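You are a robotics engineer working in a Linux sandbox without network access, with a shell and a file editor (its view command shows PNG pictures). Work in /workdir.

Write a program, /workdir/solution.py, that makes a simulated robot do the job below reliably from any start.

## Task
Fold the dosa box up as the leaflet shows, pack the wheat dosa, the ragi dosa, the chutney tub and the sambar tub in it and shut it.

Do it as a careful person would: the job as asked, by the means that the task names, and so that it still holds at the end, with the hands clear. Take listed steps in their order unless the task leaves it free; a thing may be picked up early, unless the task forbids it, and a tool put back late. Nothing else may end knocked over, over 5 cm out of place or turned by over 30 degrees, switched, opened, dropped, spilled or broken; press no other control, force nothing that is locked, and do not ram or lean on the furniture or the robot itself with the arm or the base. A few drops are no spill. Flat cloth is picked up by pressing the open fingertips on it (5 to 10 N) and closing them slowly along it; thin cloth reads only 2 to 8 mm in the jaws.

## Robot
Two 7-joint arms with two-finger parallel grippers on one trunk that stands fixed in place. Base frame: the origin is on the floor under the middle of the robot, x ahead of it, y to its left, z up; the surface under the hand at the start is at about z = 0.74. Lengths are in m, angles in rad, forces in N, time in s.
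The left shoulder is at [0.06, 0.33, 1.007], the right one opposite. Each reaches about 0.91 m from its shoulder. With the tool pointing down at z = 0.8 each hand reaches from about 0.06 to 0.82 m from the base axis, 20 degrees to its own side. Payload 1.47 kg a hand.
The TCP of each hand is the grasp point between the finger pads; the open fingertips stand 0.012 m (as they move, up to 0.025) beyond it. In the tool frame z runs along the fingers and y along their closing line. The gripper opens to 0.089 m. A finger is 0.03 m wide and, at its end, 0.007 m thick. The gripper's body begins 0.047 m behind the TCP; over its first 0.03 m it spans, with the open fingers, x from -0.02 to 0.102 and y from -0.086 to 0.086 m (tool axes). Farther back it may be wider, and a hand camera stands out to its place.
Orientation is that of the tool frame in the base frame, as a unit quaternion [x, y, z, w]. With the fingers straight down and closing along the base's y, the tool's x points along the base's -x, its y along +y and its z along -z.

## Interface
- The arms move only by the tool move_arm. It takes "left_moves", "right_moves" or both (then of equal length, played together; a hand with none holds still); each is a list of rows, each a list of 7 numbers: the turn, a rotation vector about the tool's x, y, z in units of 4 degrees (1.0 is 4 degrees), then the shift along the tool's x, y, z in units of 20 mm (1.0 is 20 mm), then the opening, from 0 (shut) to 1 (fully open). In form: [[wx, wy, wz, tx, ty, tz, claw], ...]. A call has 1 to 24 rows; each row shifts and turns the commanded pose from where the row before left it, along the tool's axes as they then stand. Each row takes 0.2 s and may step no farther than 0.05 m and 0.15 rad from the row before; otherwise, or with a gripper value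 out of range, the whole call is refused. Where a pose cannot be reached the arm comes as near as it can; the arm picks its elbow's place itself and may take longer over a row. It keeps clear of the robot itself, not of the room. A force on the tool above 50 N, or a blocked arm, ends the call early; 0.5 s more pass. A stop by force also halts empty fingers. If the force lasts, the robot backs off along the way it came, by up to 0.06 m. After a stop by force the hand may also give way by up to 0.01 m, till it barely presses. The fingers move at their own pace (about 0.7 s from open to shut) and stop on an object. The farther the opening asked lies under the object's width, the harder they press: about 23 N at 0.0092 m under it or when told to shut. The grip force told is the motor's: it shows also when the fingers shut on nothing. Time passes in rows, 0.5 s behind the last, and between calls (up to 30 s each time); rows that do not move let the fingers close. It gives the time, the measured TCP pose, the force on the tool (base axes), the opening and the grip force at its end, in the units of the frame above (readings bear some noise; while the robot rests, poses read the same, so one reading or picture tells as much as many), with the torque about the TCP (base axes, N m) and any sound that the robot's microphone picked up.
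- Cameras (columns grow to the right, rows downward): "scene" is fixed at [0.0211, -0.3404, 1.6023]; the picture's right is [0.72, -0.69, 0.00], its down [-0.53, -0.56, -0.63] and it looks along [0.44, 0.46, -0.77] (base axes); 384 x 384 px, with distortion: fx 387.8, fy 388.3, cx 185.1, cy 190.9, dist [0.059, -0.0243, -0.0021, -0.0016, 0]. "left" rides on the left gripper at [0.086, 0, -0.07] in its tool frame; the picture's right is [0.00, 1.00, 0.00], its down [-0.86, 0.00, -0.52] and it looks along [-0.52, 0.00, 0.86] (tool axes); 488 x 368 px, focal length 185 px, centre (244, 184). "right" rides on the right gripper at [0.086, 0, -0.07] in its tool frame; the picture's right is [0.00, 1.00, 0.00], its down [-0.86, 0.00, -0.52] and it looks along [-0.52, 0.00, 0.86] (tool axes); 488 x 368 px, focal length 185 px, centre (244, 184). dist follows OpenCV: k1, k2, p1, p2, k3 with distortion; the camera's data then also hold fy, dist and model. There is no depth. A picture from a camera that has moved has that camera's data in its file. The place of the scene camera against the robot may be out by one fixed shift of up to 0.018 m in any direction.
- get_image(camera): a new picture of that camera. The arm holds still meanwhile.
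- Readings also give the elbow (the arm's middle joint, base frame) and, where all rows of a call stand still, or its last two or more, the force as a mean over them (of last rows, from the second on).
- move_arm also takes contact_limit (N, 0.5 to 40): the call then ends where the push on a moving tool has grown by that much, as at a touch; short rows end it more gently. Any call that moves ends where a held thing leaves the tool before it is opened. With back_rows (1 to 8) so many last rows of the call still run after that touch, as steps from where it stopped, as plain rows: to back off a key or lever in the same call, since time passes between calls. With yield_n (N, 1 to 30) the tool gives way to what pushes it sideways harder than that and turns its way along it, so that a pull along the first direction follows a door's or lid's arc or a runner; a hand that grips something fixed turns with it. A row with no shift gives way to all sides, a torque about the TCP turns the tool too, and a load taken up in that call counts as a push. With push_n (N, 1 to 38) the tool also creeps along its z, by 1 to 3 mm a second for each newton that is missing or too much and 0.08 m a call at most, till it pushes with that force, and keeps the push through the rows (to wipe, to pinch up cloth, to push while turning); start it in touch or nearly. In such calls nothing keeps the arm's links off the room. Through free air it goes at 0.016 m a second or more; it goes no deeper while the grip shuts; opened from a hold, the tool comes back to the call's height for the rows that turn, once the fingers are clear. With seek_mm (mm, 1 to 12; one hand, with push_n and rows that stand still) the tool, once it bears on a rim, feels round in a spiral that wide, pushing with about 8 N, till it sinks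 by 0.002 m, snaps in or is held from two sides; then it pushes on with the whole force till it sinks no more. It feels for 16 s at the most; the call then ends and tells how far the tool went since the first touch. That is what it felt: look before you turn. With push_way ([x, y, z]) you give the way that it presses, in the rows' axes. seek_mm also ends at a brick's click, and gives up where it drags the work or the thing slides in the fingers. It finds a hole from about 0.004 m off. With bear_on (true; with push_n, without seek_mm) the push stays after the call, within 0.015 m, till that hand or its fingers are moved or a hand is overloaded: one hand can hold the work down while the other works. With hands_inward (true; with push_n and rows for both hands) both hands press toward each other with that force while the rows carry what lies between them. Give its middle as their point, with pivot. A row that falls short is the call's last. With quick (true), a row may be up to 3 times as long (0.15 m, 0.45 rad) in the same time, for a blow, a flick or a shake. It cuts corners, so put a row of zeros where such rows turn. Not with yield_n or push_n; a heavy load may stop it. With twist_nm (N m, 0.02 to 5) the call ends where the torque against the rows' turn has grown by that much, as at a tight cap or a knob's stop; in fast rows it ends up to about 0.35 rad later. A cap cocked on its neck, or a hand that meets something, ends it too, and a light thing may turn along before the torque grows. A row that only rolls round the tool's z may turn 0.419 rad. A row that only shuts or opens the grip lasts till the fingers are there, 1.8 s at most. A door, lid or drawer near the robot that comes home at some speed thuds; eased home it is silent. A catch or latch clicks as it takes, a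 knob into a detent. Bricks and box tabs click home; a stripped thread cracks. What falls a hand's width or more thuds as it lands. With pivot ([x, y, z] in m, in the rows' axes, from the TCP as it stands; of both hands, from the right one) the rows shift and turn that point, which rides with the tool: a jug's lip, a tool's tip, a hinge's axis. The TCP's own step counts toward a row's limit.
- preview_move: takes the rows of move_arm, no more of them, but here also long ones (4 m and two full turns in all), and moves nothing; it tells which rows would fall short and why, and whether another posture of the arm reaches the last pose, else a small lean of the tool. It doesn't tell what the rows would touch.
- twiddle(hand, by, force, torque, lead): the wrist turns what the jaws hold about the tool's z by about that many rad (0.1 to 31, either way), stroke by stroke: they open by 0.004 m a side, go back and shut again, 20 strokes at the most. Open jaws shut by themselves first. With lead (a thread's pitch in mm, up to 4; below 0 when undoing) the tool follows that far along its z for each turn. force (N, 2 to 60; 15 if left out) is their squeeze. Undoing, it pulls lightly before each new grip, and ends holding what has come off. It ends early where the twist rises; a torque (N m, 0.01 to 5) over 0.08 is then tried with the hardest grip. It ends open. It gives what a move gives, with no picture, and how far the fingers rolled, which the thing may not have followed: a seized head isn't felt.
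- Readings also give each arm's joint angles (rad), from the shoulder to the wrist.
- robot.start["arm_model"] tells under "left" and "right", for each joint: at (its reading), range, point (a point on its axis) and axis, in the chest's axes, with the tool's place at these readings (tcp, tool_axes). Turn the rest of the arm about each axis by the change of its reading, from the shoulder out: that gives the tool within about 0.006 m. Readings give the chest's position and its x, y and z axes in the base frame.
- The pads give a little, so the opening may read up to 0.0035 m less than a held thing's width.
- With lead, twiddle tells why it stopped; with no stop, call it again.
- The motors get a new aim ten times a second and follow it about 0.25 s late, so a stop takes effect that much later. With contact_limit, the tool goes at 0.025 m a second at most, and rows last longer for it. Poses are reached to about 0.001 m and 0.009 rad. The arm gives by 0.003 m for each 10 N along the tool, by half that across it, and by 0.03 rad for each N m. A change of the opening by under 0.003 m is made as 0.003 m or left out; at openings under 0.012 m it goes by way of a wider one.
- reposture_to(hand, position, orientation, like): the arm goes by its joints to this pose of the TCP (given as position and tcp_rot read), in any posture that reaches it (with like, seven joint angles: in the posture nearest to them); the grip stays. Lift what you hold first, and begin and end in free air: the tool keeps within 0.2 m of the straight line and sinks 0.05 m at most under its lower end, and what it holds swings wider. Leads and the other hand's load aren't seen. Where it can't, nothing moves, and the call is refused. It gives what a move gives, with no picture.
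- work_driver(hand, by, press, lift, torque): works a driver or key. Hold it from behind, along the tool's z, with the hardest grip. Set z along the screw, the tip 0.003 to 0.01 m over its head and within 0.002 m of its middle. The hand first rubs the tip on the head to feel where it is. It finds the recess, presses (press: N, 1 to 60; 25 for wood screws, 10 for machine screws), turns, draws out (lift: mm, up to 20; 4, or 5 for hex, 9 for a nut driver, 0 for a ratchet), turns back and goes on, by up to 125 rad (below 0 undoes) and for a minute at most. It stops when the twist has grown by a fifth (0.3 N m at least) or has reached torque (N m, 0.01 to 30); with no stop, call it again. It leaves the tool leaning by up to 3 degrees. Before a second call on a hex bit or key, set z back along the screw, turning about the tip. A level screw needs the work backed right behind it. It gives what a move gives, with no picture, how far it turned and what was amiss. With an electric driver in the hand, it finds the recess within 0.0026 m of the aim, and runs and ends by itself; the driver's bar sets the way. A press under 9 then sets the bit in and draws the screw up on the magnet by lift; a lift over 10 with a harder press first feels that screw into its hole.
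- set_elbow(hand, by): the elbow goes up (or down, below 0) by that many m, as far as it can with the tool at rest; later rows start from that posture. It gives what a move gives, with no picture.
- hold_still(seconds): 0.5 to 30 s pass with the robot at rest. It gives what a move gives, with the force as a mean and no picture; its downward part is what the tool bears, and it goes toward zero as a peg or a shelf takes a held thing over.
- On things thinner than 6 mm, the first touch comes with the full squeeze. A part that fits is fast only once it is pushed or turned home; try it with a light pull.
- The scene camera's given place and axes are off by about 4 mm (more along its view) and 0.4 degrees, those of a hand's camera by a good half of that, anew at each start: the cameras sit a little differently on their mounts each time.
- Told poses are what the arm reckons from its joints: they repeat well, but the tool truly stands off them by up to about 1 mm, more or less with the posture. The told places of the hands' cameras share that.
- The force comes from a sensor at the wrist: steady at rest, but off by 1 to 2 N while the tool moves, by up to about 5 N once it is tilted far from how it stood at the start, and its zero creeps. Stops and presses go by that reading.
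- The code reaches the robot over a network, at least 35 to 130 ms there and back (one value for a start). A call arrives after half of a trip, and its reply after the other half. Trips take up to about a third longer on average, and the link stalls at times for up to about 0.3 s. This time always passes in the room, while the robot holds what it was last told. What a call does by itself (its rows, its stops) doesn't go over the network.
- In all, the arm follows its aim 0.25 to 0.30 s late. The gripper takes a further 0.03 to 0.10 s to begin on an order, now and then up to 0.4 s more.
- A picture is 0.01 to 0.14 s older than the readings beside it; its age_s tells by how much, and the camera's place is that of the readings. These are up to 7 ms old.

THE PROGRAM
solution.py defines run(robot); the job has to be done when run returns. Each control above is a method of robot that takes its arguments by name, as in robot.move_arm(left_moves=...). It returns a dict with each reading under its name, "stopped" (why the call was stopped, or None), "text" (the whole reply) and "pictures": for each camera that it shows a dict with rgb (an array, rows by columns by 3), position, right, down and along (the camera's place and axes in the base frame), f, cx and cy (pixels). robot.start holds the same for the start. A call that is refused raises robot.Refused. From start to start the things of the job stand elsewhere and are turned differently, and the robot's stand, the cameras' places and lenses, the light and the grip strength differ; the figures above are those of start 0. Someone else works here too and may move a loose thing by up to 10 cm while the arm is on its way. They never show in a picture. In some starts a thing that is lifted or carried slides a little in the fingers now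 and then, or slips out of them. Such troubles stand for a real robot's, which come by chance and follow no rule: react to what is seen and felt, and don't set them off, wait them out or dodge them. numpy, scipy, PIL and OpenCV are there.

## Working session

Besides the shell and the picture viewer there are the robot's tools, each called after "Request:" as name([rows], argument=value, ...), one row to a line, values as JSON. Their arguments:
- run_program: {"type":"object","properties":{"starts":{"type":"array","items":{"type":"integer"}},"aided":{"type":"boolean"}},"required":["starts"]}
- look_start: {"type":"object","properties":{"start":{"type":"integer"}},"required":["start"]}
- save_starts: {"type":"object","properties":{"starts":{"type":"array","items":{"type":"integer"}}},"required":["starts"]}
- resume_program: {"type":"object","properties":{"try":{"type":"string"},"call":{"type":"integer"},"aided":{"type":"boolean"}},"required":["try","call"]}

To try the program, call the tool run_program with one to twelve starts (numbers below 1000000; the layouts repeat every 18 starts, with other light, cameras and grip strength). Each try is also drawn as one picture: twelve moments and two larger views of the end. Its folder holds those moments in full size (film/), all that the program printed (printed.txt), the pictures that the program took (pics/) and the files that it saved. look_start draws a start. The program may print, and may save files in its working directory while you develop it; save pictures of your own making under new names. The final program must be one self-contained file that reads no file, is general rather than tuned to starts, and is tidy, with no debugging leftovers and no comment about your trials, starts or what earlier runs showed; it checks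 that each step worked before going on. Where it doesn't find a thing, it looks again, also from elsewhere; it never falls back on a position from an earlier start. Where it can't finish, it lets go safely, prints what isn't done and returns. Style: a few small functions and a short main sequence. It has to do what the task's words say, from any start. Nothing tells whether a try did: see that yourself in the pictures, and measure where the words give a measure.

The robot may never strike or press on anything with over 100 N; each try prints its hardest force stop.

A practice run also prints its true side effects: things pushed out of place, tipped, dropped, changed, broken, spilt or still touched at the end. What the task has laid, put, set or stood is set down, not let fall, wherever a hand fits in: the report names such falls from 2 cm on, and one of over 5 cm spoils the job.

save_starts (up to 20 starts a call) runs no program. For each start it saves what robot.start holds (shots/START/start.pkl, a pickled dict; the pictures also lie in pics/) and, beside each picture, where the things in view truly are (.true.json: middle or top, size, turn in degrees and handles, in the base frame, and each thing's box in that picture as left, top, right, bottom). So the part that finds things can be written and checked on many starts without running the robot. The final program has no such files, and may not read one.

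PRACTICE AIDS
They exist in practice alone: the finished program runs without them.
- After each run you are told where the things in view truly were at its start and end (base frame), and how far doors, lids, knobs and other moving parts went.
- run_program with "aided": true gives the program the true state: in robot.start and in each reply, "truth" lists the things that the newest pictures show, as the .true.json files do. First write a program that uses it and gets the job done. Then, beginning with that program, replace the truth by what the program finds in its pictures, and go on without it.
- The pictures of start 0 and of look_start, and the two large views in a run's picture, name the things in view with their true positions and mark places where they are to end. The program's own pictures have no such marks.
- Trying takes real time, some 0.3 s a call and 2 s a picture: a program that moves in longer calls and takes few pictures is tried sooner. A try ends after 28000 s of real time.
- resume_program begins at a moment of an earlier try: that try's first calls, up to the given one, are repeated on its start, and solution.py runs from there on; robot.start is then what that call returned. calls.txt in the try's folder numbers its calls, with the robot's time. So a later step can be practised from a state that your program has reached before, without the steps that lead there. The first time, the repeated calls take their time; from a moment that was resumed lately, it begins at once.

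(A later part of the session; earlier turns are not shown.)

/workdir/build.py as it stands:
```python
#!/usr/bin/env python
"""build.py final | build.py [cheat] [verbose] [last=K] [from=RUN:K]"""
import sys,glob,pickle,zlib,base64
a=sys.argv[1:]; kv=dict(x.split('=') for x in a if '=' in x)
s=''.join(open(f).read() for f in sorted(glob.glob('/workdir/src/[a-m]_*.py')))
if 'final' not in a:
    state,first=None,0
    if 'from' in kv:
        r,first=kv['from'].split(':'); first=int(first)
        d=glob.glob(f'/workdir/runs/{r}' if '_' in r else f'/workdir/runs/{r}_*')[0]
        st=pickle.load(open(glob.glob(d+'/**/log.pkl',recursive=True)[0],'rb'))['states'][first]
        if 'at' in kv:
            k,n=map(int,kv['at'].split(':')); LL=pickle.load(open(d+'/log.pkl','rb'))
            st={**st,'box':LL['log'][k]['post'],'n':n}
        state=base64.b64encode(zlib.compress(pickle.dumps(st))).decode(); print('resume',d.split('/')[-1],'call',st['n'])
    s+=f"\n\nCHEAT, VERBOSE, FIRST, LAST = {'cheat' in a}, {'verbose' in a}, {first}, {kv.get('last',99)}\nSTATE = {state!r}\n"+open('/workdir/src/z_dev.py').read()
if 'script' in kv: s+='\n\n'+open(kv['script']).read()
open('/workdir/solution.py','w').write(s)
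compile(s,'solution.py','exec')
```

```bash
cd /workdir && cat src/d_plan.py src/z_dev.py
```

```text
# ---------------------------------------------------------------- planning

HOVER, AMPLE = 0.9, 0.015  # the TCP's height between jobs; the margin of reach and room that is enough
PARK = {"left": np.array([0.32, 0.48, 0.97]), "right": np.array([0.40, -0.28, 0.97])}
HERE = np.zeros((1, 3))


def over(pose, height=HOVER):
    return pose._replace(p=np.r_[pose.p[:2], max(pose.p[2], height)])


def parked(arm, up=0.0):
    return Pose(PARK[arm.side] + up * Z, attitude(0), 0.0)


def margins(room, arm, places, poses):
    """How much reach and room an arm has on its way through poses, for the box at each place; and its balls."""
    poses = [over(poses[0]), *poses, over(poses[-1])][:len(poses) + min(len(poses), 2)]
    p = placed(places, np.array([pose.p for pose in poses]))
    R = rot(Z, places[:, 2])[:, None] @ np.array([pose.R for pose in poses])
    q, limits = arm.chain.solve(p.reshape(-1, 3), R.reshape(-1, 3, 3))
    balls = arm.chain.balls(q).reshape(len(places), -1, 4)
    leaps = np.abs(np.diff(q.reshape(len(places), -1, 7), axis=1)).max((1, 2))
    margin = np.minimum(limits.reshape(len(places), -1).min(1), room.around(balls) + 0.01) - (leaps > 2.5)
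    tips = [p + R @ [x, y * (w / 2 + 0.006), tip(w)] for p, R, w in poses for x in (-0.015, 0.015) for y in (-1, 1)]
    for height, clearance in ((0.012, room.ground), (0.006, room.inboard)):
        low = np.array([point for point in tips if point[2] < TABLE + height])
        if len(low):
            margin = np.minimum(margin, clearance(placed(places, low)))
    return margin, balls


def assess(cell, move, box, places):
    """For the box at each place the best margin of a move, and its working arm, its way and the other hand's aid."""
    best, choices = np.full(len(places), -0.03), [(None, None, None)] * len(places)
    for arm in [arm for arm in cell.arms if arm.side in move.hands]:
        helps = None if move.helps else [(None, np.inf, None)]
        for how in move.ways:
            margin, balls = margins(cell.room, arm, places, move.poses(box, how))
            margin = np.minimum(margin, np.minimum(move.leeway(cell, places, how), 2 * AMPLE))
            if helps is None and np.any(margin > best):
                helps = [(aid, *margins(cell.room, arm.other, places, move.helping(box, aid)))
                         for aid in move.helps if move.admits(box, aid)]
            for aid, its_margin, its_balls in helps or []:
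                both = np.minimum(margin, its_margin)
                for k in np.flatnonzero(both > best):
                    room = min(both[k], gap(balls[k], its_balls[k]) + 0.015) if move.helps else both[k]
                    if room > best[k]:
                        best[k], choices[k] = room, (arm, how, aid)
    return best, choices


def choose(cell, move):
    """The best way to make a move with the box where it is: its margin, arm, way and aid."""
    best, choices = assess(cell, move, cell.box, HERE)
    return best[0], *choices[0]


def room_at(cell, places):
    """How much room the box has at each place; below zero also where it cannot slide there straight."""
    now, rim = cell.box.place, (cell.box.rim() - cell.box.o) @ cell.box.R
    rim = rim[distance_to_hull(rim) < 0.012][::2]
    here, there = cell.room.ground(placed(now[None], rim)), cell.room.ground(placed(places, rim))
    room = np.minimum(there, cell.room.inboard(placed(places, np.array([0 * X, 0.2 * X]))) - 0.06)
    for t in np.linspace(0, 1, 25)[1:-1]:
        free = np.flatnonzero(room > 0)
        passing = cell.room.ground(placed(now + t * (places[free] - now), rim))
        room[free[passing < np.minimum(np.minimum(here, there[free]), 0.012) - 0.004]] = -1
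    return room


def distance_to_hull(points):
    hull = cv2.convexHull(points[:, :2].astype(np.float32))
    return np.array([cv2.pointPolygonTest(hull, (x, y), True) for x, y, _ in points])


def best_place(cell, moves, places, known):
    """Of these places the one that best unites room for the moves with a short slide; and its merit."""
    box, room, cost = Box(folds=cell.box.folds), room_at(cell, places), 0.02 * apart(places, cell.box.place)
    merit, order = np.full(len(places), -0.02), np.argsort(cost)
    for some in np.array_split(order[room[order] > 0], np.sum(room > 0) // 60 + 1):
        margin = np.minimum(room[some], AMPLE)
        for move in moves:
            alive = margin - cost[some] > merit.max()
            some, margin = some[alive], margin[alive]
            new = [k for k in some if (move, *places[k]) not in known]
            if new:
                known.update(zip([(move, *places[k]) for k in new], assess(cell, move, box, places[new])[0]))
            margin = np.minimum(margin, [known[(move, *places[k])] for k in some])
        merit[some] = margin - cost[some]
    return places[np.argmax(merit)], merit.max()


def place_for(cell, moves):
    """The nearest place at which the box can have these moves made, or as many of the first ones as can be."""
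    step, known = np.array([0.03, 0.03, 12]), {}
    for count in range(len(moves), 0, -1):
        place, merit = best_place(cell, moves[:count], grid(cell.box.place, (0.24, 0.24, 108), step), known)
        for finer in (2, 4) if merit > -0.02 else ():
            place, merit = best_place(cell, moves[:count], grid(place, step / finer, step / finer), known)
        if merit > (0.002 if count > 1 else -0.015):
            return place
    raise Trouble("there is no room on the table to work on the box")


def apart(places, place):
    return np.linalg.norm((places - place) * [1, 1, 0.003], axis=-1)


def is_free(cell, arm, postures, others, least):
    """Whether the arm keeps as clear on its way through these postures as it is at their ends."""
    path = np.concatenate([np.linspace(a, b, 3 + int(np.abs(b - a).max() / 0.1)) for a, b in zip(postures, postures[1:])])
    balls = arm.chain.balls(path)
    room = [gap(balls, others), np.min(balls[:, :7, 2] - balls[:, :7, 3], axis=1) - TABLE - 0.05]
    if cell.room:
        room += [gap(balls, cell.box.balls()), cell.room.around(balls)]
    return room[0][-1] > least and all(r.min() > min(r[0], r[-1], 0.02) - 0.008 for r in room)


def posture(arm, pose):
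    return arm.chain.solve(pose.p[None], pose.R[None])[0][0]


def route(cell, arm, now, goal, least):
    """Postures that lead an arm from where it now is to a goal, straight or drawn in toward its shoulder; or None."""
    start, ways = now[arm], [[goal]]
    for up in (0, 0.1):
        rest = posture(arm, parked(arm, up))
        for turns in ((start[0], goal[0]), (rest[0], rest[0])):
            early, late = (np.r_[turn, rest[1:6], q[6]] for turn, q in zip(turns, (start, goal)))
            ways += [[early, goal], [late, goal], [early, late, goal]]
    others = arm.other.chain.balls(now[arm.other][None])[0]
    return next((way for way in ways if is_free(cell, arm, [start, *way], others, least)), None)


def routes(cell, goals):
    """The steps (arm, posture) that bring the arms to these postures past each other."""
    start = {arm: arm.read("joint angles") for arm in cell.arms}
    final = gap(*[arm.chain.balls(q[None])[0] for arm, q in {**start, **goals}.items()])
    aside = [(arm, np.r_[posture(arm, parked(arm))[:6], start[arm][6]]) for arm in goals]
    for least, first, order in product((min(final, 0.02) - 0.005, -0.02), ([], *[[step] for step in aside], aside), (1, -1)):
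        now, steps = dict(start), []
        for arm, goal in first + list(goals.items())[::order]:
            way = route(cell, arm, now, goal, least)
            if way is None:
                break
            steps += [(arm, q) for q in way]
            now[arm] = goal
        else:
            return steps
    raise Trouble("the arms find no free way")


def travel(cell, goals):
    """Bring hands over their poses, high enough to clear the box."""
    height = max(HOVER, cell.box.rim()[:, 2].max() + 0.05)
    for arm in goals:
        if arm.aim.p[2] < height - 0.005:
            arm.go(over(arm.aim, height))
    for left in (2, 1, 0):
        try:
            for arm, q in routes(cell, {arm: posture(arm, over(pose, height)) for arm, pose in goals.items()}):
                arm.reposture(q)
            break
        except Trouble:
            if not left:
                raise
            for arm in cell.arms:
                arm.run(Pose(arm.aim.p + 0.06 * unit(parked(arm, 0.1).p - arm.aim.p)))
    for arm, pose in goals.items():
        if abs(arm.aim.w - pose.w) > 0.002:
            arm.go(Pose(w=pose.w))


# ================================================================ development hooks (not in the final program)
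import pickle, base64, time, traceback, zlib
np.set_printoptions(suppress=True, linewidth=200, precision=4)
STD = ("time", "left_", "right_", "chest", "stops so far", "taken", "left joints allow", "right joints allow")
LOG, PICS = [], []


import builtins
TAIL = []


def print(*a):
    text = " ".join(map(str, a))
    with open("log.txt", "a") as f:
        f.write(text + "\n")
    if not text.startswith("      #"):
        TAIL.append(text)


class Spy:
    def __init__(self, robot, start, n):
        self.robot, self.start, self.n, self.Refused, self.t = robot, start, n, robot.Refused, 0
        self.last = dict(start)

    def __getattr__(self, name):
        def call(**kw):
            try:
                r = getattr(self.robot, name)(**kw)
            except self.Refused as e:
                self.n += 1
                print("   #%d REFUSED %s %s %s" % (self.n, name, str(e)[:300], kw if name != "move_arm" else ""))
                raise
            self.n += 1
            self.last.update(r)
            self.t = self.last.get("time", 0)
            odd = [l for l in r["text"].split("\n") if l and not l.startswith(STD) and "as much as was asked" not in l]
            if odd and name != "get_image":
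                print("   #%d" % self.n, " | ".join(odd)[:230])
            if name == "move_arm":
                for s in HALVES:
                    if s + "_moves" in kw and CELL:
                        b = CELL[0].box
                        print("      #%d %s" % (self.n, s[0]), np.round((np.array(r[s + "_position"]) - b.o) @ b.R * 1000, 1), np.round(np.array(r[s + "_ft_force"]) @ b.R, 1), "w %.1f" % (r[s + "_grip_width"] * 1000), "g %.1f" % r[s + "_gripper_force"], "o", np.round(np.array(r[("left" if s == "right" else "right") + "_ft_force"]) @ b.R))
            if name == "get_image":
                PICS.append(dict(n=self.n, side=kw["camera"], picture=r["pictures"][kw["camera"]], truth=things(r),
                                 readings={k: v for k, v in self.last.items() if k not in ("pictures", "truth", "text")}))
            return r
        return call


def things(r):
    t = r.get("truth") or []
    t = t["things"] if isinstance(t, dict) else t
    return {x["name"].replace("dosa box ", "").replace("lid ", ""): x for x in t}


def short(name):
    return "".join(w[0] for w in name.split()) if name != "base" else "TIP"


def true_box(box, pics):
    T = {}
    for p in pics:
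        T.update(p["truth"])
    folds = {k: v["now"] for k, v in T.items() if "now" in v}
    if "dosa box" not in T:
        return None, folds
    b = T["dosa box"]
    if b["tilt"] > 3 and "lid" not in T:
        return None, folds
    if b["tilt"] > 3:
        ax = T["lid"]["axis"]
        yaw = np.degrees(np.arctan2(ax[1], ax[0])) + 90
        place = np.array(T["lid"]["pivot"]) - 0.1345 * heading(yaw)
        folds["base"] = b["tilt"]
    else:
        yaw, place = b["yaw"] + 90, np.array(b["centre"])
        far = [T[k]["pivot"] for k in ("flap", "wall top") if k in T and abs(T[k]["pivot"][2] - 0.7415) < 0.002]
        if far:
            d = (np.array(far[0]) - place)[:2]
            a = np.degrees(np.arctan2(d[1], d[0]))
            yaw += (a - yaw + 90) % 180 - 90
    return np.r_[place[:2], box.place[2] + (yaw - box.place[2] + 180) % 360 - 180], folds


def report(cell, tag, pics):
    b = cell.box
    place, folds = true_box(b, pics)
    err = "" if place is None else "err %s" % np.round(np.r_[(np.r_[(b.place - place)[:2], 0] @ b.R)[:2] * 1000, (b.place - place)[2]], 1)
    names = [k for k in PANELS if b.folds.get(k, 0) or abs(folds.get(k, 0)) > 1.5]
    print("  #%d t%.0f %s (%.3f %.3f %.1f) %s " % (SPY[0].n, SPY[0].t, tag, *b.place, err) + " ".join(
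        "%s %.0f%s" % (short(k), b.folds.get(k, 0), "/%.0f" % folds[k] if k in folds else "") for k in names))
    if CHEAT and place is not None:
        cell.box = Box(place, {**b.folds, **{k: a + 0.01 for k, a in folds.items() if b.folds.get(k, 0) % 90 or abs(a - b.folds.get(k, 0)) > 6}})


def watched(f, tag):
    def g(cell, *a, **kw):
        k, prior, t0 = len(PICS), cell.box, time.process_time()
        entry = dict(tag=tag, prior=(prior.place, prior.folds), doubts=a[1] if tag == "track" and len(a) > 1 else a[0] if tag == "survey" and a else [],
                     mounts={arm.side: arm.mount.copy() for arm in cell.arms})
        try:
            out = f(cell, *a, **kw)
        except Trouble as e:
            print("   !!", tag, e)
            out = None
            if not (CHEAT and tag == "track"):
                raise
        finally:
            entry.update(pics=list(range(k, len(PICS))), post=(cell.box.place, cell.box.folds))
            LOG.append(entry)
            report(cell, "%s[%d]" % (tag, len(LOG) - 1), PICS[k:])
        if CHEAT and tag == "track":
            return np.linalg.norm((cell.box.place - prior.place) * [1, 1, 0.003])
        return out
    return g


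def told(f):
    def g(cell, move):
        out = f(cell, move)
        print(" > %s %s: %s %s aid %s  (#%d)" % (type(move).__name__, getattr(move, "name", getattr(move, "half", getattr(move, "goal", ""))), out[0].side, out[1], out[2], SPY[0].n))
        return out
    return g


def spied(f):
    def g(cell, view, food):
        out = f(cell, view, food)
        name = [k for k in FOODS if FOODS[k] is food][0]
        t = PICS[-1]["truth"].get(name)
        LOG.append(dict(tag="food", name=name, pics=[len(PICS) - 1], mounts={arm.side: arm.mount.copy() for arm in cell.arms}, prior=(cell.box.place, cell.box.folds)))
        print("  #%d food[%d] %s" % (SPY[0].n, len(LOG) - 1, name), out and (np.round(out[0], 3), round(out[1])), "true", t and (t["centre"], t["yaw"], t["tilt"]))
        if CHEAT:
            return t and (np.r_[t["centre"][:2], t["foot_top_z"][0] + 0.0003], t["yaw"])
        return out
    return g


spot_food = spied(spot_food)
track, survey, take_up = watched(track, "track"), watched(survey, "survey"), told(take_up)
STEPS["find the blank"] = watched(get_bearings, "bearings")
SPY, CELL = [], []


def state_of(cell):
    return dict(n=SPY[0].n, box=(cell.box.place, cell.box.folds), room=cell.room and vars(cell.room),
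                arms=[(a.mount, a.aim.w) for a in cell.arms], white=[a.white for a in cell.arms], start={k: SPY[0].start[k] for k in ("arm_model", "chest axes", "chest position")})


def run(robot):
    saved = pickle.loads(zlib.decompress(base64.b64decode(STATE))) if STATE else None
    SPY[:] = [Spy(robot, {**robot.start, **(saved["start"] if saved else {})}, saved["n"] if saved else 0)]
    cell = Cell(SPY[0])
    CELL[:] = [cell]
    del LOG[:], PICS[:]
    if saved:
        cell.box = Box(*saved["box"])
        cell.room = Room.__new__(Room)
        vars(cell.room).update(saved["room"])
        for a, (mount, w) in zip(cell.arms, saved["arms"]):
            a.mount, a.aim = mount, a.aim._replace(w=w)
        for a, white in zip(cell.arms, saved.get('white', ())):
            a.white = white
    states = {}
    try:
        if 'script' in globals():
            script(cell)
        for k, (what, step) in enumerate(STEPS.items()):
            if FIRST <= k <= LAST:
                states[k] = state_of(cell)
                print("== %d %s (#%d t%.0f)" % (k, what, SPY[0].n, SPY[0].t))
                step(cell)
        states[LAST + 1] = state_of(cell)
        print("== finished (#%d t%.0f)" % (SPY[0].n, SPY[0].t), "mounts", [np.round(a.mount * 1000, 1) for a in cell.arms])
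    except (Trouble, robot.Refused) as e:
        print("STOPPED:", e)
        try:
            let_go(cell)
        except Exception as e:
            print("let_go failed", e)
    except Exception:
        print(traceback.format_exc())
    finally:
        builtins.print("\n".join([t[:90] for t in TAIL if t.startswith(("Trying", "   !!"))][:5] + [TAIL[-1][-600:]]))
        for p in PICS:
            p["picture"] = {**p["picture"], "rgb": cv2.imencode(".png", np.asarray(p["picture"]["rgb"]))[1]}
        pickle.dump(dict(log=LOG, pics=PICS, states=states, start={k: v for k, v in SPY[0].start.items() if k not in ("pictures",)}), open("log.pkl", "wb"))
```

```bash
cd /workdir && cat src/e_moves.py
```

```text
# ---------------------------------------------------------------- the moves

class Move:
    """One piece of work: its ways, the working hand's chief poses in each, and how it is performed.

    Its doubts are lists of the folds that it may leave behind; one of each list is picked by looking.
    """

    ways, helps, doubts, hands = [None], [], [], list(HALVES)

    def leeway(self, cell, places, how):
        return np.inf

    def first(self, box):
        """The moves that have to be made before this one."""
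        return []

    def outcome(self, box):
        """The box as it should be afterwards."""
        return box

    def done(self, box):
        return True


def fits_beside(box, pose):
    """Whether the hand's body is clear of the box."""
    return gap(np.c_[pose.p + Chain.HAND[1:, :3] @ pose.R.T, Chain.HAND[1:, 3]], box.balls()) > -0.005


class Held(Move):
    """A move for which the other hand presses the card onto the table at one of some spots."""

    push = np.zeros(3)

    def hold_at(self, *spots):
        self.helps = list(product(spots, range(0, 360, 45)))

    def helping(self, box, aid):
        spot, toward = aid
        R = box.attitude(toward, toward, 15)
        return [tips_at(box.at(*spot, CARD + 0.006), R, 0.0)]

    def admits(self, box, aid):
        return fits_beside(box, *self.helping(box, aid))

    def brace(self, arm, box, aid):
        arm.go(*self.helping(box, aid))
        arm.bear(box.R @ self.push)


class Fork:
    """Poses of open fingers whose narrow sides face a crease: r runs outward from it, z up from the table."""

    WIDTH = 0.05

    def __init__(self, box, name, inward, along):
        panel = PANELS[name]
        self.out, self.along = box.R @ heading(panel.out), box.R @ heading(panel.out + 90)
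        self.o = box.at(*panel.hinge, 0) + along * self.along
        self.R, self.side = box.attitude(panel.out + 180 * inward), 1 if inward else -1

    def pose(self, r, z, finger=0, roll=0.0, yaw=0.0):
        across = finger * (self.WIDTH / 2 + 0.0025)
        return tips_at(self.o + r * self.out + across * self.along + z * Z, rot(Z, yaw) @ rot(self.out, roll) @ self.R,
                       self.WIDTH, 0.015 * self.side, across * np.sign(self.along @ self.R[:, 1]))

    def arc(self, radius, deg):
        """Against the outer face of the panel, which stands at this angle."""
        return self.pose(radius * cos(deg) + CARD / 2 * sin(deg), CARD / 2 * (1 - cos(deg)) + radius * sin(deg))

    def offset(self, arm, *place):
        return arm.pose().p - self.pose(*place).p


def press_edge(arm, fork, length, first, push):
    """Feel for the table beside a panel, then press one finger on the panel's edge; gives how far out that was."""
    arm.go(fork.pose(length + 0.009, 0.005, *first))
    arm.sync()
    arm.run(fork.pose(length + 0.009, -0.004, *first), step=0.001, contact_limit=3)
    floor = fork.offset(arm, length + 0.009, 0, *first)[2]
    if floor > 0.002:
        raise Trouble("the fingers did not come down on the table")
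    arm.sync()
    rises = 0.0003 * push["push_n"] * max((arm.aim.p - arm.chain.shoulder) @ fork.out, 0)  # as the arm gives
    fork.o = fork.o + (floor - rises) * Z
    arm.go(fork.pose(length + 0.009, 0.0002 + rises, *first), fork.pose(length + 0.002, 0.0002 + rises, *first))
    arm.go(fork.pose(length + 0.002, 0.0002, *first), STAY, STAY, **push)
    for _ in range(5):
        felt = fork.offset(arm, length, 0, *first) @ fork.out
        if felt < -0.008:
            break
        if arm.force() @ fork.out > 0.75 * push["push_n"]:
            return felt
        arm.go(STAY, STAY, STAY, **push)
    raise Trouble("the finger missed the card's edge")


def lift_edge(arm, fork, length, force, rise):
    """Raise a flat panel: one finger presses on its edge and rises, then the other takes over from lower down."""
    roll, yaw = np.degrees(np.array([rise, 0.0035]) / (fork.WIDTH + 0.005))
    push = dict(push_n=force, push_way=[fork.side, 0, 0])
    felt = press_edge(arm, fork, length, (1, 0, yaw), push)

    def out(z):
        return 0.002 + np.sqrt(length ** 2 - z ** 2)

    arm.go(*[fork.pose(out(rise * t), 0.0002 + 1.06 * rise * t, 1, roll * t, yaw)
             for t in (0.05, 0.15, 0.3, 0.5, 0.75, 1)], **push)
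    arm.go(*[fork.pose(out(rise), 0.0002 + 1.06 * rise, 1, roll, yaw * t) for t in (0.5, 0)],
           *[fork.pose(out(rise), 0.0008, -1, roll, -yaw * t) for t in (0.3, 0.6, 1)], **push)
    heights = rise + (length * sin(48) - rise) * np.linspace(0, 1, 8 + int(length / 0.018))[1:] ** (1 + 1.6 * length)
    arm.go(*[fork.pose(out(z), z - rise + 0.0008, -1, roll * max(0, 1 - k / 3), -yaw * np.clip(2 - k / 3, 0, 1))
             for k, z in enumerate(heights, 1)], **push)
    arm.sync()
    fork.o = fork.o + felt * fork.out


class Crease(Held):
    """Raise a panel and bend it so far past its angle that it springs back to it."""

    def __init__(self, name, length, force, peak, dwell, rest, spots, shifts=(0,)):
        self.name, self.length, self.force, self.peak, self.dwell, self.rest = name, length, force, peak, dwell, rest
        self.ways = [(inward, along) for along in shifts for inward in (False, True)]
        self.push = -4 * heading(PANELS[name].out)
        self.doubts = [[{name: a} for a in np.arange(0, 115, 2.5)]]
        self.hold_at(*spots)

    def first(self, box):
        return [Tip(*Tip.BACK)] if PANELS[self.name].parent == "lid" and box.folds["base"] < 12 else []

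    def poses(self, box, how):
        fork = Fork(box, self.name, *how)
        return [fork.pose(self.length + 0.009, 0.005), fork.arc(self.length - 0.01, self.peak)]

    def perform(self, arm, box, how):
        fork, radius, angle = Fork(box, self.name, *how), self.length - 0.0095, box.folds.get(self.name, 0)
        if angle < 40:
            lift_edge(arm, fork, self.length, self.force, 0.005 if self.length < 0.06 else 0.01)
        else:
            arm.go(fork.pose(self.length + 0.009, 0.03), fork.arc(radius, min(angle - 15, 50)), step=0.02)
        way = [fork.arc(radius, a) for a in np.linspace(65, self.peak, 2 + int((self.peak - 65) / 20))]
        arm.go(*way, step=0.008)
        arm.wait(self.dwell)
        arm.go(*way[::-1], fork.pose(self.length, self.length + 0.01), step=0.02)

    def outcome(self, box):
        ears = {name: -16 for name, panel in PANELS.items() if panel.parent == self.name and "ear" in name}
        return box.folded({self.name: self.rest, **ears})

    def done(self, box):
        return box.folds[self.name] > self.rest - 10


class Ears(Held):
    """Swing a standing side's two ears in with the shut fingers, then set the side upright again."""

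    def __init__(self, half):
        self.g, self.half, self.peaks = HALVES[half], half, {"front": 145, "back": 145}
        self.ways = [self.g * camera for camera in (90, 45, 135, 0, 180, -90, -45, -135)]
        self.doubts = [[{f"{half} {ear} ear": a} for a in np.arange(-20, 125, 3.5)] for ear in self.peaks]
        self.hold_at(*[(u, -0.045 * self.g) for u in (0, 0.04, -0.04)])

    def against(self, box, camera, spot, normal, lean_to=0, lean=0):
        """The shut fingertips beside a spot of the card that faces this way."""
        block = attitude(camera)
        aside = block @ (np.tanh(4 * normal @ block) * [0.015, 0.0065, 0])
        return tips_at(box.at(*(spot + CARD / 2 * normal + aside)), box.attitude(camera, lean_to, lean), 0.0)

    def ear(self, box, camera, end, deg, z=0.01):
        mirror = np.array([end, self.g, 1])
        spot = np.array([0.0833, 0.1022, z]) + 0.036 * heading(-deg)
        return self.against(box, camera, mirror * spot, mirror * heading(90 - deg), 90 - 90 * end, 6)

    def poses(self, box, camera):
        return [self.ear(box, camera, end, deg, z) for end in (-1, 1)
                for deg, z in ((-40, 0.075), (-40, 0.01), (145, 0.01), (60, 0.075))]

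    def perform(self, arm, box, camera):
        for ear, peak in self.peaks.items():
            def at(deg, z=0.01):
                return self.ear(box, camera, 1 if ear == "back" else -1, deg, z)
            arm.go(at(-40, 0.075), at(-40), step=0.03)
            arm.go(*map(at, (-15, 10, 35, 60, 75, 90, 105, 120, 133, peak)), step=0.01)
            arm.wait(4)
            arm.go(*map(at, (120, 105, 90, 75, 65)), at(60, 0.075), step=0.02)
        way = [self.against(box, camera, np.array([0, self.g * (0.1 + r), z]), self.g * Y)
               for r, z in ((0.025, 0.075), (0.025, 0.035), (0.01, 0.035), (0, 0.035))]
        arm.go(*way[:3])
        arm.run(way[3], step=0.003, contact_limit=3)
        arm.go(*way[1::-1])

    def outcome(self, box):
        return box.folded({f"{self.half} {ear} ear": 83 for ear in self.peaks})

    def done(self, box):
        self.peaks = {ear: peak for ear, peak in self.peaks.items() if box.folds[f"{self.half} {ear} ear"] < 74}
        return not self.peaks


class Roll(Held):
    """Push the raised front wall upright, roll the inner wall down behind it and press its tabs home."""

    STRIP = ("front wall", "wall top", "inner wall")
    OVER = ((92, 62, 0), (66, 70, 0), (40, 86, 0), (8, 93, 0), (-10, 92, 0), (-23, 85, 0), (-25, 72, 0), (-27, 52, 0),
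            (-26, 52, 42), (-27, 44, 38), (-26, 36, 33))
    ROUND = ((-30, 75, 70), (-30, 36, 70), (-67.5, 40, 70), (-67.5, 49, 70), (-27, 49, 30))  # if it is curled already
    ASTRIDE = ((-24, 70, 34), (-24, 40, 34))  # if it is down already
    DOWN = ((-26, 28, 29), (-27, 17, 29), (-28, 10, 30))

    ways, push = [90, -90], 2 * X

    def __init__(self):
        curls = [(a, *curl) for a in range(12, 64, 3) for curl in ((0, 0), (54, 24), (54, 55))]
        self.doubts = [[dict(zip(self.STRIP, angles)) for angles in [*curls, (90, 90, 90)]]]
        self.hold_at((0.035, -0.035), (0.035, 0.035), (0.05, 0))

    def finger(self, box, camera, r, z, w, v=0.0):
        """The inner fingertip r outside the front crease and z over the table, at the opening w; all in mm."""
        return tips_at(box.at(-END - (r + w / 2) / 1000, v, z / 1000), box.attitude(camera), w / 1000)

    def poses(self, box, camera):
        return [self.finger(box, camera, *spot) for spot in (self.OVER[0], self.OVER[7], self.DOWN[-1])]

    def perform(self, arm, box, camera):
        def at(*spot):
            return self.finger(box, camera, *spot)

        curl = box.folds.get("inner wall", 0)
        way = [at(*spot) for spot in (*(self.OVER if curl < 40 else self.ROUND if curl < 80 else self.ASTRIDE), *self.DOWN)]
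        arm.go(Pose(w=way[0].w), way[0])
        arm.go(*way[1:-6], step=0.008)
        arm.go(*way[1:][-6:], step=0.003)
        self.squeeze(arm, box, at)
        arm.go(Pose(w=0.04))
        arm.go(at(-23, 70, 40))
        for v in (0, 0.05, -0.05):
            arm.go(at(-3.5, 70, 0, v), STAY, STAY, at(-3.5, 57, 0, v))
            if not arm.run(at(-3.5, 44, 0, v), contact_limit=5):
                raise Trouble("the front wall sprang back")
            arm.go(*[STAY] * 6, push_n=25)
            arm.sync()
            if arm.readings["clicks"] >= 2:
                return
            arm.go(at(-3.5, 70, 0, v))
        raise Trouble("the tabs did not click home")

    def squeeze(self, arm, box, at):
        """Pinch the two walls together in several bites, lifting the tabs over the base."""
        for _ in range(8):
            w = 1000 * arm.pose().w
            if w < 10.1:
                break
            bite = [at(5.5 - less, z, less)._replace(w=max(less / 1000 - 0.01, 0))
                    for less, z in np.linspace((w - 2, 7.5), (max(w - 12, 9), 14), 6)]
            if arm.run(at(-w, 7, w + 2.5), STAY) or arm.run(*bite, STAY):
                arm.other.sync()
                arm.other.bear(box.R @ self.push)
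        if arm.pose().w > 0.0115:
            raise Trouble("the inner wall does not come down")

    def outcome(self, box):
        return box.folded(dict.fromkeys([*self.STRIP, "left side", "right side", "left front ear", "right front ear"], 90))

    def done(self, box):
        return min(box.folds[name] for name in self.STRIP) > 80


def pinch(box, how, lean, tipped, w, back=0.0):
    """The fingers round a side wall of the tray, which is tipped backward by an angle."""
    g, camera = how
    turn, hinge = rot(box.R[:, 1], tipped), box.at(END, 0, CARD / 2)
    p, R, _ = tips_at(box.at(0.02 * lean / 45, g * SIDE, 0.019), box.attitude(camera, 180, lean), 0.0)
    return Pose(hinge + turn @ (p - back * R[:, 2] - hinge), turn @ R, w)


def grasp_wall(arm, open_pose):
    arm.go(open_pose, step=0.02)
    arm.go(Pose(w=0.0015))
    if not 0.001 < arm.pose().w < 0.006:
        raise Trouble("the fingers did not get hold of the side wall")


class Slide(Move):
    """Take the box by a standing side and slide it to another place."""

    def __init__(self, box, goal):
        self.goal = goal
        self.ways = [(g, camera) for half, g in HALVES.items() for camera in (0, 180)
                     if box.folds.get(half + " side", 0) > 70]

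    def poses(self, box, how):
        tipped = box.folds.get("base", 0)
        return [pinch(Box(place), how, tipped, tipped, 0.035) for place in np.linspace(box.place, self.goal, 4)]

    def perform(self, arm, box, how):
        way = self.poses(box, how)
        grasp_wall(arm, way[0])
        arm.go(*[pose._replace(w=None) for pose in way[1:]], STAY, step=0.015)
        arm.go(Pose(w=0.035))

    def outcome(self, box):
        return Box(self.goal, box.folds)


class Tip(Move):
    """Take the tray by a side and turn it about the back wall's crease, while the lid lies on the table."""

    BACK = (91, 40)  # up to the back wall, then down to where the crease bears the tray

    ways = [(-1, 0), (1, 0)]
    doubts = [[{"base": a * lid_down, "back wall": a} for a in np.arange(0, 60, 2) for lid_down in (0, 1)]]

    def __init__(self, *angles):
        self.angles = angles

    def poses(self, box, how):
        start = box.folds.get("base", 0)
        return [pinch(box, how, 45, start, 0.035, 0.05), *[pinch(box, how, 45, a, 0.035) for a in (start, *self.angles)]]

    def perform(self, arm, box, how):
        near, around = self.poses(box, how)[:2]
        arm.go(near)
        grasp_wall(arm, around)
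        for start, end in zip((box.folds.get("base", 0), *self.angles), self.angles):
            arm.go(*[pinch(box, how, 45, a, None) for a in np.linspace(start, end, 2 + int(abs(end - start) / 7))[1:]])
            arm.wait(7 if end > start else 2)
        arm.go(Pose(w=0.035))
        arm.go(pinch(box, how, 45, self.angles[-1], 0.035, 0.05))

    def outcome(self, box):
        if self.angles[-1]:
            return box.folded({"base": 36, "back wall": 36})
        return box.folded({"base": 0, "back wall": box.folds["back wall"] - 3, "lid": -1})

    def done(self, box):
        return box.folds["back wall"] > 12 and (box.folds["base"] > 12) == (self.angles[-1] > 0)


def on_lid(box, phi, a):
    """A point of the lid's outer face, a from its crease, when lid and back wall together are turned by phi."""
    wall = min(90, phi - np.interp(phi, (35, 95), (0, 7)))
    return box.at(END + WALL * cos(wall) + a * cos(phi) + CARD / 2 * sin(phi), 0,
                  CARD / 2 + WALL * sin(wall) + a * sin(phi) - CARD / 2 * cos(phi))


class Shut(Move):
    """One hand swings the lid over and backs the back wall; the other stops the box and guides the flap in."""

    ways, helps = [90, -90], [180, 0]
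    doubts = [[{"back wall": a, "lid": b} for a in (*range(24, 60, 4), 89) for b in range(-4, 100, 4) if a < 80 or b > 60]]

    def forward(self, box, R):
        """Which way the tool's y runs toward the box's front."""
        return -np.sign(R[:, 1] @ box.R[:, 0])

    def ridge(self, box, camera, phi, away=0.0):
        """The shut fingers' back against the ridge between lid and flap."""
        lean, up = np.interp(phi, (21, 41), (12, 22)), np.interp(phi, (21, 41), (0.03, 0.02))
        R = box.attitude(camera, 0, lean)
        return tips_at(on_lid(box, phi, 0.164) + away * box.R[:, 0] + up * R[:, 2], R, 0.0,
                       y=self.forward(box, R) * (0.0055 + 0.2 * up))

    def face(self, box, camera, phi, a, lean, w):
        """The front fingertip on the lid."""
        R = box.attitude(camera, 0, lean)
        edge = w / 2 + 0.0055 * np.clip((180 - phi - lean) / 10, 0, 1)
        return tips_at(on_lid(box, phi, a), R, w, y=self.forward(box, R) * edge)

    def clamp(self, box, camera, ajar, w, behind):
        """The rear fingertip behind the back wall, the front one on the lid."""
        depth = 0.0065 * cos(ajar) + CARD / 2 - (0.0055 + behind) * sin(ajar)
        R = box.attitude(camera, 0, ajar + np.degrees(np.arcsin(depth / w)))
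        return tips_at(box.at(0.088 + behind, 0, 0.043), R, w, y=-self.forward(box, R) * w / 2)

    def stop(self, box, camera, u, z):
        return tips_at(box.at(u - 0.015, 0, z), box.attitude(camera), 0.0)

    def poses(self, box, camera):
        return [self.ridge(box, camera, box.folds["back wall"], 0.03), self.face(box, camera, 95, 0.143, 22, 0.0),
                self.face(box, camera, 122, 0.115, 22, 0.088), self.clamp(box, camera, 0, 0.074, 0)]

    def helping(self, box, camera):
        return [self.stop(box, camera, u, z) for u, z in ((-0.097, 0.035), (-0.118, 0.068))]

    def admits(self, box, camera):
        return True

    def brace(self, arm, box, camera):
        self.camera = camera
        arm.go(self.stop(box, camera, -0.097, 0.035), self.stop(box, camera, -0.089, 0.035), step=0.02)

    def perform(self, arm, box, camera):
        def guide(*spots, step=0.005):
            arm.other.go(*[self.stop(box, self.camera, *spot) for spot in spots], STAY, step=step)

        start = box.folds["back wall"] + box.folds["lid"]
        arm.go(self.ridge(box, camera, start, 0.03))
        arm.go(*[self.ridge(box, camera, phi) for phi in np.linspace(start, 70, 8)],
               *[self.face(box, camera, phi, 0.143, 22, 0.0) for phi in (82, 95)], step=0.02)
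        arm.go(self.face(box, camera, 108, 0.135, 22, 0.088), self.face(box, camera, 122, 0.115, 22, 0.088), step=0.008)
        guide((-0.1, 0.045), (-0.118, 0.068), step=0.04)
        arm.go(*[self.face(box, camera, *spot, 0.088) for spot in ((132, 0.1, 20), (144, 0.085, 18), (154, 0.074, 18))],
               self.clamp(box, camera, 19, 0.088, 0.009), step=0.008)
        box = Box(box.place - 0.004 * box.R[:, 0])
        arm.go(self.clamp(box, camera, 17.5, 0.074, 0), STAY, step=0.0015)
        guide((-0.105, 0.062), (-0.095, 0.06), (-0.085, 0.056), (-0.0755, 0.054))
        arm.go(self.clamp(box, camera, 8, 0.074, 0), STAY, step=0.002)
        guide((-0.09, 0.055), (-0.11, 0.07))
        arm.go(self.clamp(box, camera, -3, 0.074, 0), STAY, STAY, step=0.002)
        arm.by(box.R @ [0.005, 0, 0.02], step=0.02)

    def outcome(self, box):
        shut = dict.fromkeys(["left back ear", "right back ear", "left wing", "right wing", "flap"], 90)
        return Box(box.place - 0.005 * box.R[:, 0], {**box.folds, **shut, "back wall": 89, "lid": 91})

    def done(self, box):
        return box.folds["lid"] > 85


def holding(food, point, camera, lean_to=0.0, lean=0.0):
    """The open fingers round a food whose underside is at this point."""
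    tips = point + (0.004 + 0.02 * sin(lean)) * Z
    return tips_at(tips, attitude(camera, lean_to, lean), food.width)._replace(w=food.width + 0.019)


class Lay(Move):
    """Set the foods down in the tray, coming from the board's side and with the camera away from the lid."""

    ways = [-90, -135, 180, 135, 90]

    def __init__(self, arm):
        self.hands = [arm.side]

    def leeway(self, cell, places, toward):
        return np.sum((cell.room.board_middle - places)[:, :2] * rot(Z, places[:, 2] + toward)[:, :2, 0], 1) - 0.27

    def poses(self, box, toward):
        spots = [0.19 * heading(toward) + Carry.HEIGHT * Z, *[(*food.spot, CARD) for food in FOODS.values()]]
        return [holding(FOODS["wheat dosa"], box.at(*spot), box.place[2] + 180) for spot in spots]


class Carry(Move):
    """Take a food and carry it, a little over the walls' height and round the lid, to over its spot in the tray."""

    HEIGHT = 0.068

    def __init__(self, arm, box, food, point, turn):
        self.hands, self.food, self.point = [arm.side], food, point
        x, y, _ = arm.chain.shoulder - point
        self.lean = np.degrees(np.arctan2(y, x)), np.interp(np.hypot(x, y), (0.66, 0.76), (0, 18))  # to reach far
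        cameras = turn + np.array([0, 180]) if food.length > food.width else box.place[2] + np.arange(0, 360, 30)
        cameras = [camera for camera in cameras if fits_beside(box, holding(food, point, camera))] or cameras
        ways = [(camera, (box.place[2] + 180 - camera) % 360 - back) for camera in cameras for back in (0, 360)]
        self.ways = sorted([way for way in ways if abs(way[1]) < 300], key=lambda way: abs(way[1]))

    def poses(self, box, how):
        (u, v, _), spot, (camera, turn) = (self.point - box.o) @ box.R, self.food.spot, how
        round_lid = u > 0.03 and not in_tray(box, self.point)
        aside = np.copysign(0.19, v)
        via = [(u / 2 if abs(v) > 0.19 else u, aside), (0, aside)] if round_lid else np.linspace((u, v), spot, 4)[1:3]
        return [holding(self.food, point, camera, *self.lean) for point in (self.point, box.at(u, v, self.HEIGHT))] + [
            holding(self.food, box.at(*place, self.HEIGHT), camera + share * turn)
            for place, share in zip([*via, spot], (0.5, 1, 1))]

    def grasp(self, arm, around):
        """Close the fingers in small steps, no further than it takes to hold the food."""
        arm.go(around, contact_limit=4)
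        for w in np.arange(self.food.width + 0.0033, self.food.width - 0.012, -0.0031):
            arm.go(Pose(w=w), STAY)
            if arm.read("gripper_force") > self.food.grip:
                return
        raise Trouble("the fingers found nothing to hold")


def set_down(arm, pose):
    """Lower what the hand holds till it stands, and let go of it."""
    arm.run(Pose(pose.p + min(0.028, arm.aim.p[2] - pose.p[2]) * Z, pose.R), step=0.025)
    arm.run(Pose(pose.p - 0.001 * Z), step=0.003, contact_limit=2.5)
    arm.run(Pose(w=arm.aim.w + 0.012))


def put_back(arm, way):
    """Go back as far as the hand has come on its way, and set the food down where it was."""
    def gone(pose):
        return np.linalg.norm((pose.p - way[0].p) * LEVEL)

    arm.run(*[Pose(pose.p + 0.015 * Z, pose.R) for pose in way[:0:-1] if gone(pose) < gone(arm.aim) - 0.005], step=0.025)
    set_down(arm, way[0])
```

```bash
cd /workdir && cat src/g_job.py
```

```text
# ---------------------------------------------------------------- the job

class Cell:
    """The arms and what is known of the box and the room."""

    def __init__(self, robot):
        readings = dict(robot.start)
        self.arms = left, right = [Arm(robot, readings, side) for side in HALVES]
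        left.other, right.other = right, left
        self.box, self.room = Box((0.5, 0.1, 0)), None


def refit(views, box, span):
    """The box as the pictures show it, sought within span if it is not where it was."""
    found = fit(views, box)
    if agreement(views, found) > 0.85:
        return found
    return max(found, fit(views, search(views, box, span)), key=lambda trial: agreement(views, trial))


def measure(cell, views, doubts=()):
    """Take the box's place and folds from these pictures and, for a doubtful fold, from closer by; or give False."""
    span = (0.12, 0.12, 32) if cell.room else (0.2, 0.3, 176)
    box = cell.box
    for trials in doubts:
        fits = [refit(views, guess, span) for guess in (box, scan(views, box, trials)[0])]
        box = Box(max(fits, key=lambda trial: agreement(views, trial)).place, box.folds)
        best, clarity = scan(views, box, trials)
        if clarity < 4:
            spot = best.rim()[RIM.panel == list(PANELS).index([*trials[0]][-1])].mean(0)
            arm = min(cell.arms, key=lambda arm: np.linalg.norm(arm.aim.p - spot))
            glance(cell, arm, spot, (0, 60, -60, 120, -120, 180))
            views = [*views, View(arm)]
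            best = scan(views, box, trials)[0]
        box = best
    box = refit(views, box, span)
    if agreement(views, box) > 0.65:
        cell.box = box
    return cell.box is box


def survey(cell, doubts=()):
    """Look over the whole table from high up; find the box and map what stands round it."""
    for x, y in ((0.37, 0.2), (0.43, 0.16), (0.33, 0.17)):
        travel(cell, {arm: Pose(np.array([x, HALVES[arm.side] * y, 1.08]), attitude(180), 0.0) for arm in cell.arms})
        views = [View(arm) for arm in cell.arms]
        if measure(cell, views, doubts):
            cell.room = Room(views, cell.box)
            return views
    raise Trouble("the box is not to be seen")


def get_bearings(cell):
    """Find the blank, and learn from views of it from all sides how the cameras sit on the hands."""
    for _ in range(3):
        views = survey(cell)
        for arm in cell.arms:
            for cameras in ((70, 110, -70, -110), (0, 30, -30)):
                glance(cell, arm, cell.box.at(0.03, 0, 0), cameras)
                views.append(View(arm))
        cell.box = fit(views, cell.box, calibrate=True)
        if min(agreement([view], cell.box) for view in views) > 0.65:
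            cell.room = Room(views[:2], cell.box)
            return
    raise Trouble("the pictures of the blank do not agree")


def glance(cell, arm, spot, cameras, z=0.94):
    """Bring a hand's camera over a spot of the table, or as near to it as there is room."""
    poses = [Pose(spot * LEVEL - back * X + z * Z, attitude(camera), 0.0) for back in (0, 0.05, 0.1) for camera in cameras]
    best = max(poses, key=lambda pose: min(margins(cell.room, arm, HERE, [pose])[0][0], AMPLE))
    travel(cell, {arm: best, arm.other: parked(arm.other)})


def track(cell, arms, doubts=()):
    """Measure the box anew from where these hands are; gives how far it has strayed."""
    before = cell.box
    if not measure(cell, [View(arm) for arm in arms], doubts):
        raise Trouble("the box is not where it was")
    return np.linalg.norm(cell.box.rim() - before.rim(), axis=1).max()


def take_up(cell, move):
    """Bring the hands over their places for a move, following the box if it strays."""
    for _ in range(3):
        margin, arm, how, aid = choose(cell, move)
        if margin < -0.01:
            break
        other = move.helping(cell.box, aid)[0] if move.helps else parked(arm.other)
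        travel(cell, {arm: move.poses(cell.box, how)[0], arm.other: other})
        if track(cell, [arm]) < 0.015:
            return arm, how, aid
    raise Trouble("the hands cannot get at the box")


def withdraw(cell, *arms):
    for arm in arms:
        arm.unbear()
        if arm.aim.p[2] < HOVER - 0.005:
            arm.run(over(arm.aim))


def carry_out(cell, move):
    arm, how, aid = take_up(cell, move)
    if move.helps:
        move.brace(arm.other, cell.box, aid)
        track(cell, [arm])
    move.perform(arm, cell.box, how)
    cell.box = move.outcome(cell.box)
    withdraw(cell, arm, arm.other)
    track(cell, cell.arms if move.helps else [arm], move.doubts)


def achieve(cell, move, later=()):
    """Make a move until the pictures show that it has worked; the later ones count if the box has to slide."""
    for _ in range(4):
        for earlier in move.first(cell.box):
            achieve(cell, earlier, [move, *later])
        try:
            if not isinstance(move, Slide) and cell.box.can_slide() and choose(cell, move)[0] < 0.002:
                make_room(cell, [move, *later])
            carry_out(cell, move)
            if move.done(cell.box):
                return
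        except Trouble as trouble:
            print("Trying again:", trouble)
            let_go(cell)
            may_topple = cell.box.folds.get("base", 0) > 12 and not isinstance(move, Tip)
            survey(cell, Tip.doubts * may_topple + move.doubts)
    raise Trouble("the card does not stay as it is folded")


def make_room(cell, moves):
    """Slide the box to where the hands can make these moves on it."""
    for _ in range(4):
        survey(cell)
        goal = place_for(cell, moves)
        if apart(goal, cell.box.place) > 0.006:
            slides = [Slide(cell.box, cell.box.place + share * (goal - cell.box.place)) for share in (1, 0.7, 0.4)]
            achieve(cell, max(slides, key=lambda slide: min(choose(cell, slide)[0], 0)))
        if apart(goal, cell.box.place) < 0.012:
            return


def work(cell, moves):
    make_room(cell, moves)
    for k, move in enumerate(moves):
        achieve(cell, move, moves[k + 1:])


def let_go(cell):
    """Free both hands and raise them."""
    for arm in sorted(cell.arms, key=lambda arm: arm.give is not None):
        arm.sync()
        if arm.give is None and arm.read("gripper_force") > 2 and arm.pose().w > 0.001:
            arm.run(Pose(w=min(arm.pose().w + 0.02, FULL)))
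        withdraw(cell, arm)


def spot_food(cell, view, food):
    return find_food(view, food, cell.room, cell.box)


def locate(cell, arm, name):
    """Look for a food from here, then from over the board and the tray, then from high up."""
    for spot, z in ((None, None), (cell.room.board_middle, 1.02), (cell.box.o, 0.94)):
        if z:
            glance(cell, arm, spot, (180, 150, 120, 90), z)
        found = spot_food(cell, View(arm), FOODS[name])
        if found:
            return found
    for view in survey(cell):
        found = spot_food(cell, view, FOODS[name])
        if found:
            return found
    raise Trouble(f"the {name} is not to be seen")


def is_packed(box, food, point, turn):
    askew = abs(sin(turn - box.place[2])) * (food.length - food.width) / 2
    return np.all(np.abs(((point - box.o) @ box.R)[:2] - food.spot) + askew < 0.014)


def approach(cell, arm, food, found):
    """Bring the open hand close over a food, following it if it strays; gives the move and its poses."""
    for _ in range(5):
        move = Carry(arm, cell.box, food, *found)
        margin, _, how, _ = choose(cell, move)
        if margin < -0.02:
            break
        way = move.poses(cell.box, how)
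        near = Pose(way[0].p + 0.055 * Z, way[0].R)
        if np.linalg.norm(near.p - arm.aim.p) < 0.012 and np.trace(near.R.T @ arm.aim.R) > 2.9:
            return move, way
        travel(cell, {arm: way[0], arm.other: parked(arm.other)})
        for shift in ((0, 0, 0), (0, 0.06, -0.07), (0, -0.06, -0.07), (-0.06, 0, -0.1), (0.05, 0, -0.1)):
            arm.run(Pose(near.p + near.R @ shift, near.R), STAY)
            found = spot_food(cell, View(arm), food)
            if found:
                break
        else:
            break
        arm.go(near)
    raise Trouble("the hand cannot get at the food")


def fetch(cell, arm, food, found):
    """Take a food and set it down in the tray; if it slips or the tray has strayed, put it back."""
    move, way = approach(cell, arm, food, found)
    move.grasp(arm, way[0])
    before, slips = cell.box, arm.slips
    why = arm.run(*[pose._replace(w=None) for pose in way[1:]], step=0.025, carrying=True)
    if not why and not (measure(cell, [View(arm)]) and apart(cell.box.place, before.place) < 0.01):
        why = "the box has strayed"
    if why:
        put_back(arm, way)
    else:
        set_down(arm, holding(food, cell.box.at(*food.spot, CARD), cell.box.place[2] + 180))
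    if why or arm.slips > slips:
        raise Trouble(why or "the food slipped in the fingers")
    withdraw(cell, arm)


def put_in(cell, arm, name):
    """Pack a food, until it has been set down in the tray and is seen lying at its spot."""
    for _ in range(6):
        try:
            fetch(cell, arm, FOODS[name], locate(cell, arm, name))
            track(cell, [arm])
            if is_packed(cell.box, FOODS[name], *locate(cell, arm, name)):
                return
        except Trouble as trouble:
            print("Trying again:", trouble)
            let_go(cell)
            make_room(cell, [Lay(arm), Shut()])
    raise Trouble(f"the {name} does not get into the box")


def side(half):
    spots = [(u, -0.04 * HALVES[half]) for u in (0, 0.05, -0.05)]
    return Crease(half + " side", 0.0485, 11, 154, 6, 87, spots, shifts=(0, 0.035, -0.035))


def front():
    return Crease("front wall", 0.1015, 7, 90, 3, 45, [(0.04, -0.04), (0.04, 0.04), (0.05, 0)])


def wing(half):
    return Crease(half + " wing", 0.0395, 8, 154, 5, 87, [(u, -0.045 * HALVES[half]) for u in (0.2275, 0.2)])


def flap():
    return Crease("flap", 0.04, 9, 120, 0.5, 60, [(0.2, v) for v in (0, 0.045, -0.045)])


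def fold_tray(cell):
    first, second = sorted(map(side, HALVES), key=lambda move: -choose(cell, move)[0])
    achieve(cell, first)
    work(cell, [second, *map(Ears, HALVES), front(), Roll()])


def fold_lid(cell):
    work(cell, [Tip(*Tip.BACK), *map(wing, HALVES), flap(), Tip(0)])


def pack(cell):
    arm = min(cell.arms, key=lambda arm: np.linalg.norm(arm.chain.shoulder - cell.room.board_middle))
    make_room(cell, [Lay(arm), Shut()])
    missing = list(FOODS)
    for _ in range(3):
        for name in missing:
            put_in(cell, arm, name)
        glance(cell, arm, cell.box.o, (cell.box.place[2] + 180,))
        track(cell, [arm])
        missing = [name for name, food in FOODS.items() if not is_packed(cell.box, food, *locate(cell, arm, name))]
        if not missing:
            return
    raise Trouble("the food does not stay in its places")


def shut(cell):
    achieve(cell, Shut())


STEPS = {"find the blank": get_bearings, "fold the sides, the ears and the front wall": fold_tray,
         "fold the back wall, the wings and the flap": fold_lid, "pack the food": pack, "shut the lid": shut}


def run(robot):
    cell = Cell(robot)
    for k, step in enumerate(STEPS.values()):
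        try:
            step(cell)
        except Trouble as trouble:
            print(f"Stopped, as {trouble}. Not done: {', '.join(list(STEPS)[k:])}.")
            return let_go(cell)
    print("The box is folded, packed and shut.")
```

```bash
cd /workdir && ./build.py && python -c "import solution" && wc -l solution.py
```

```text
1819 solution.py
```

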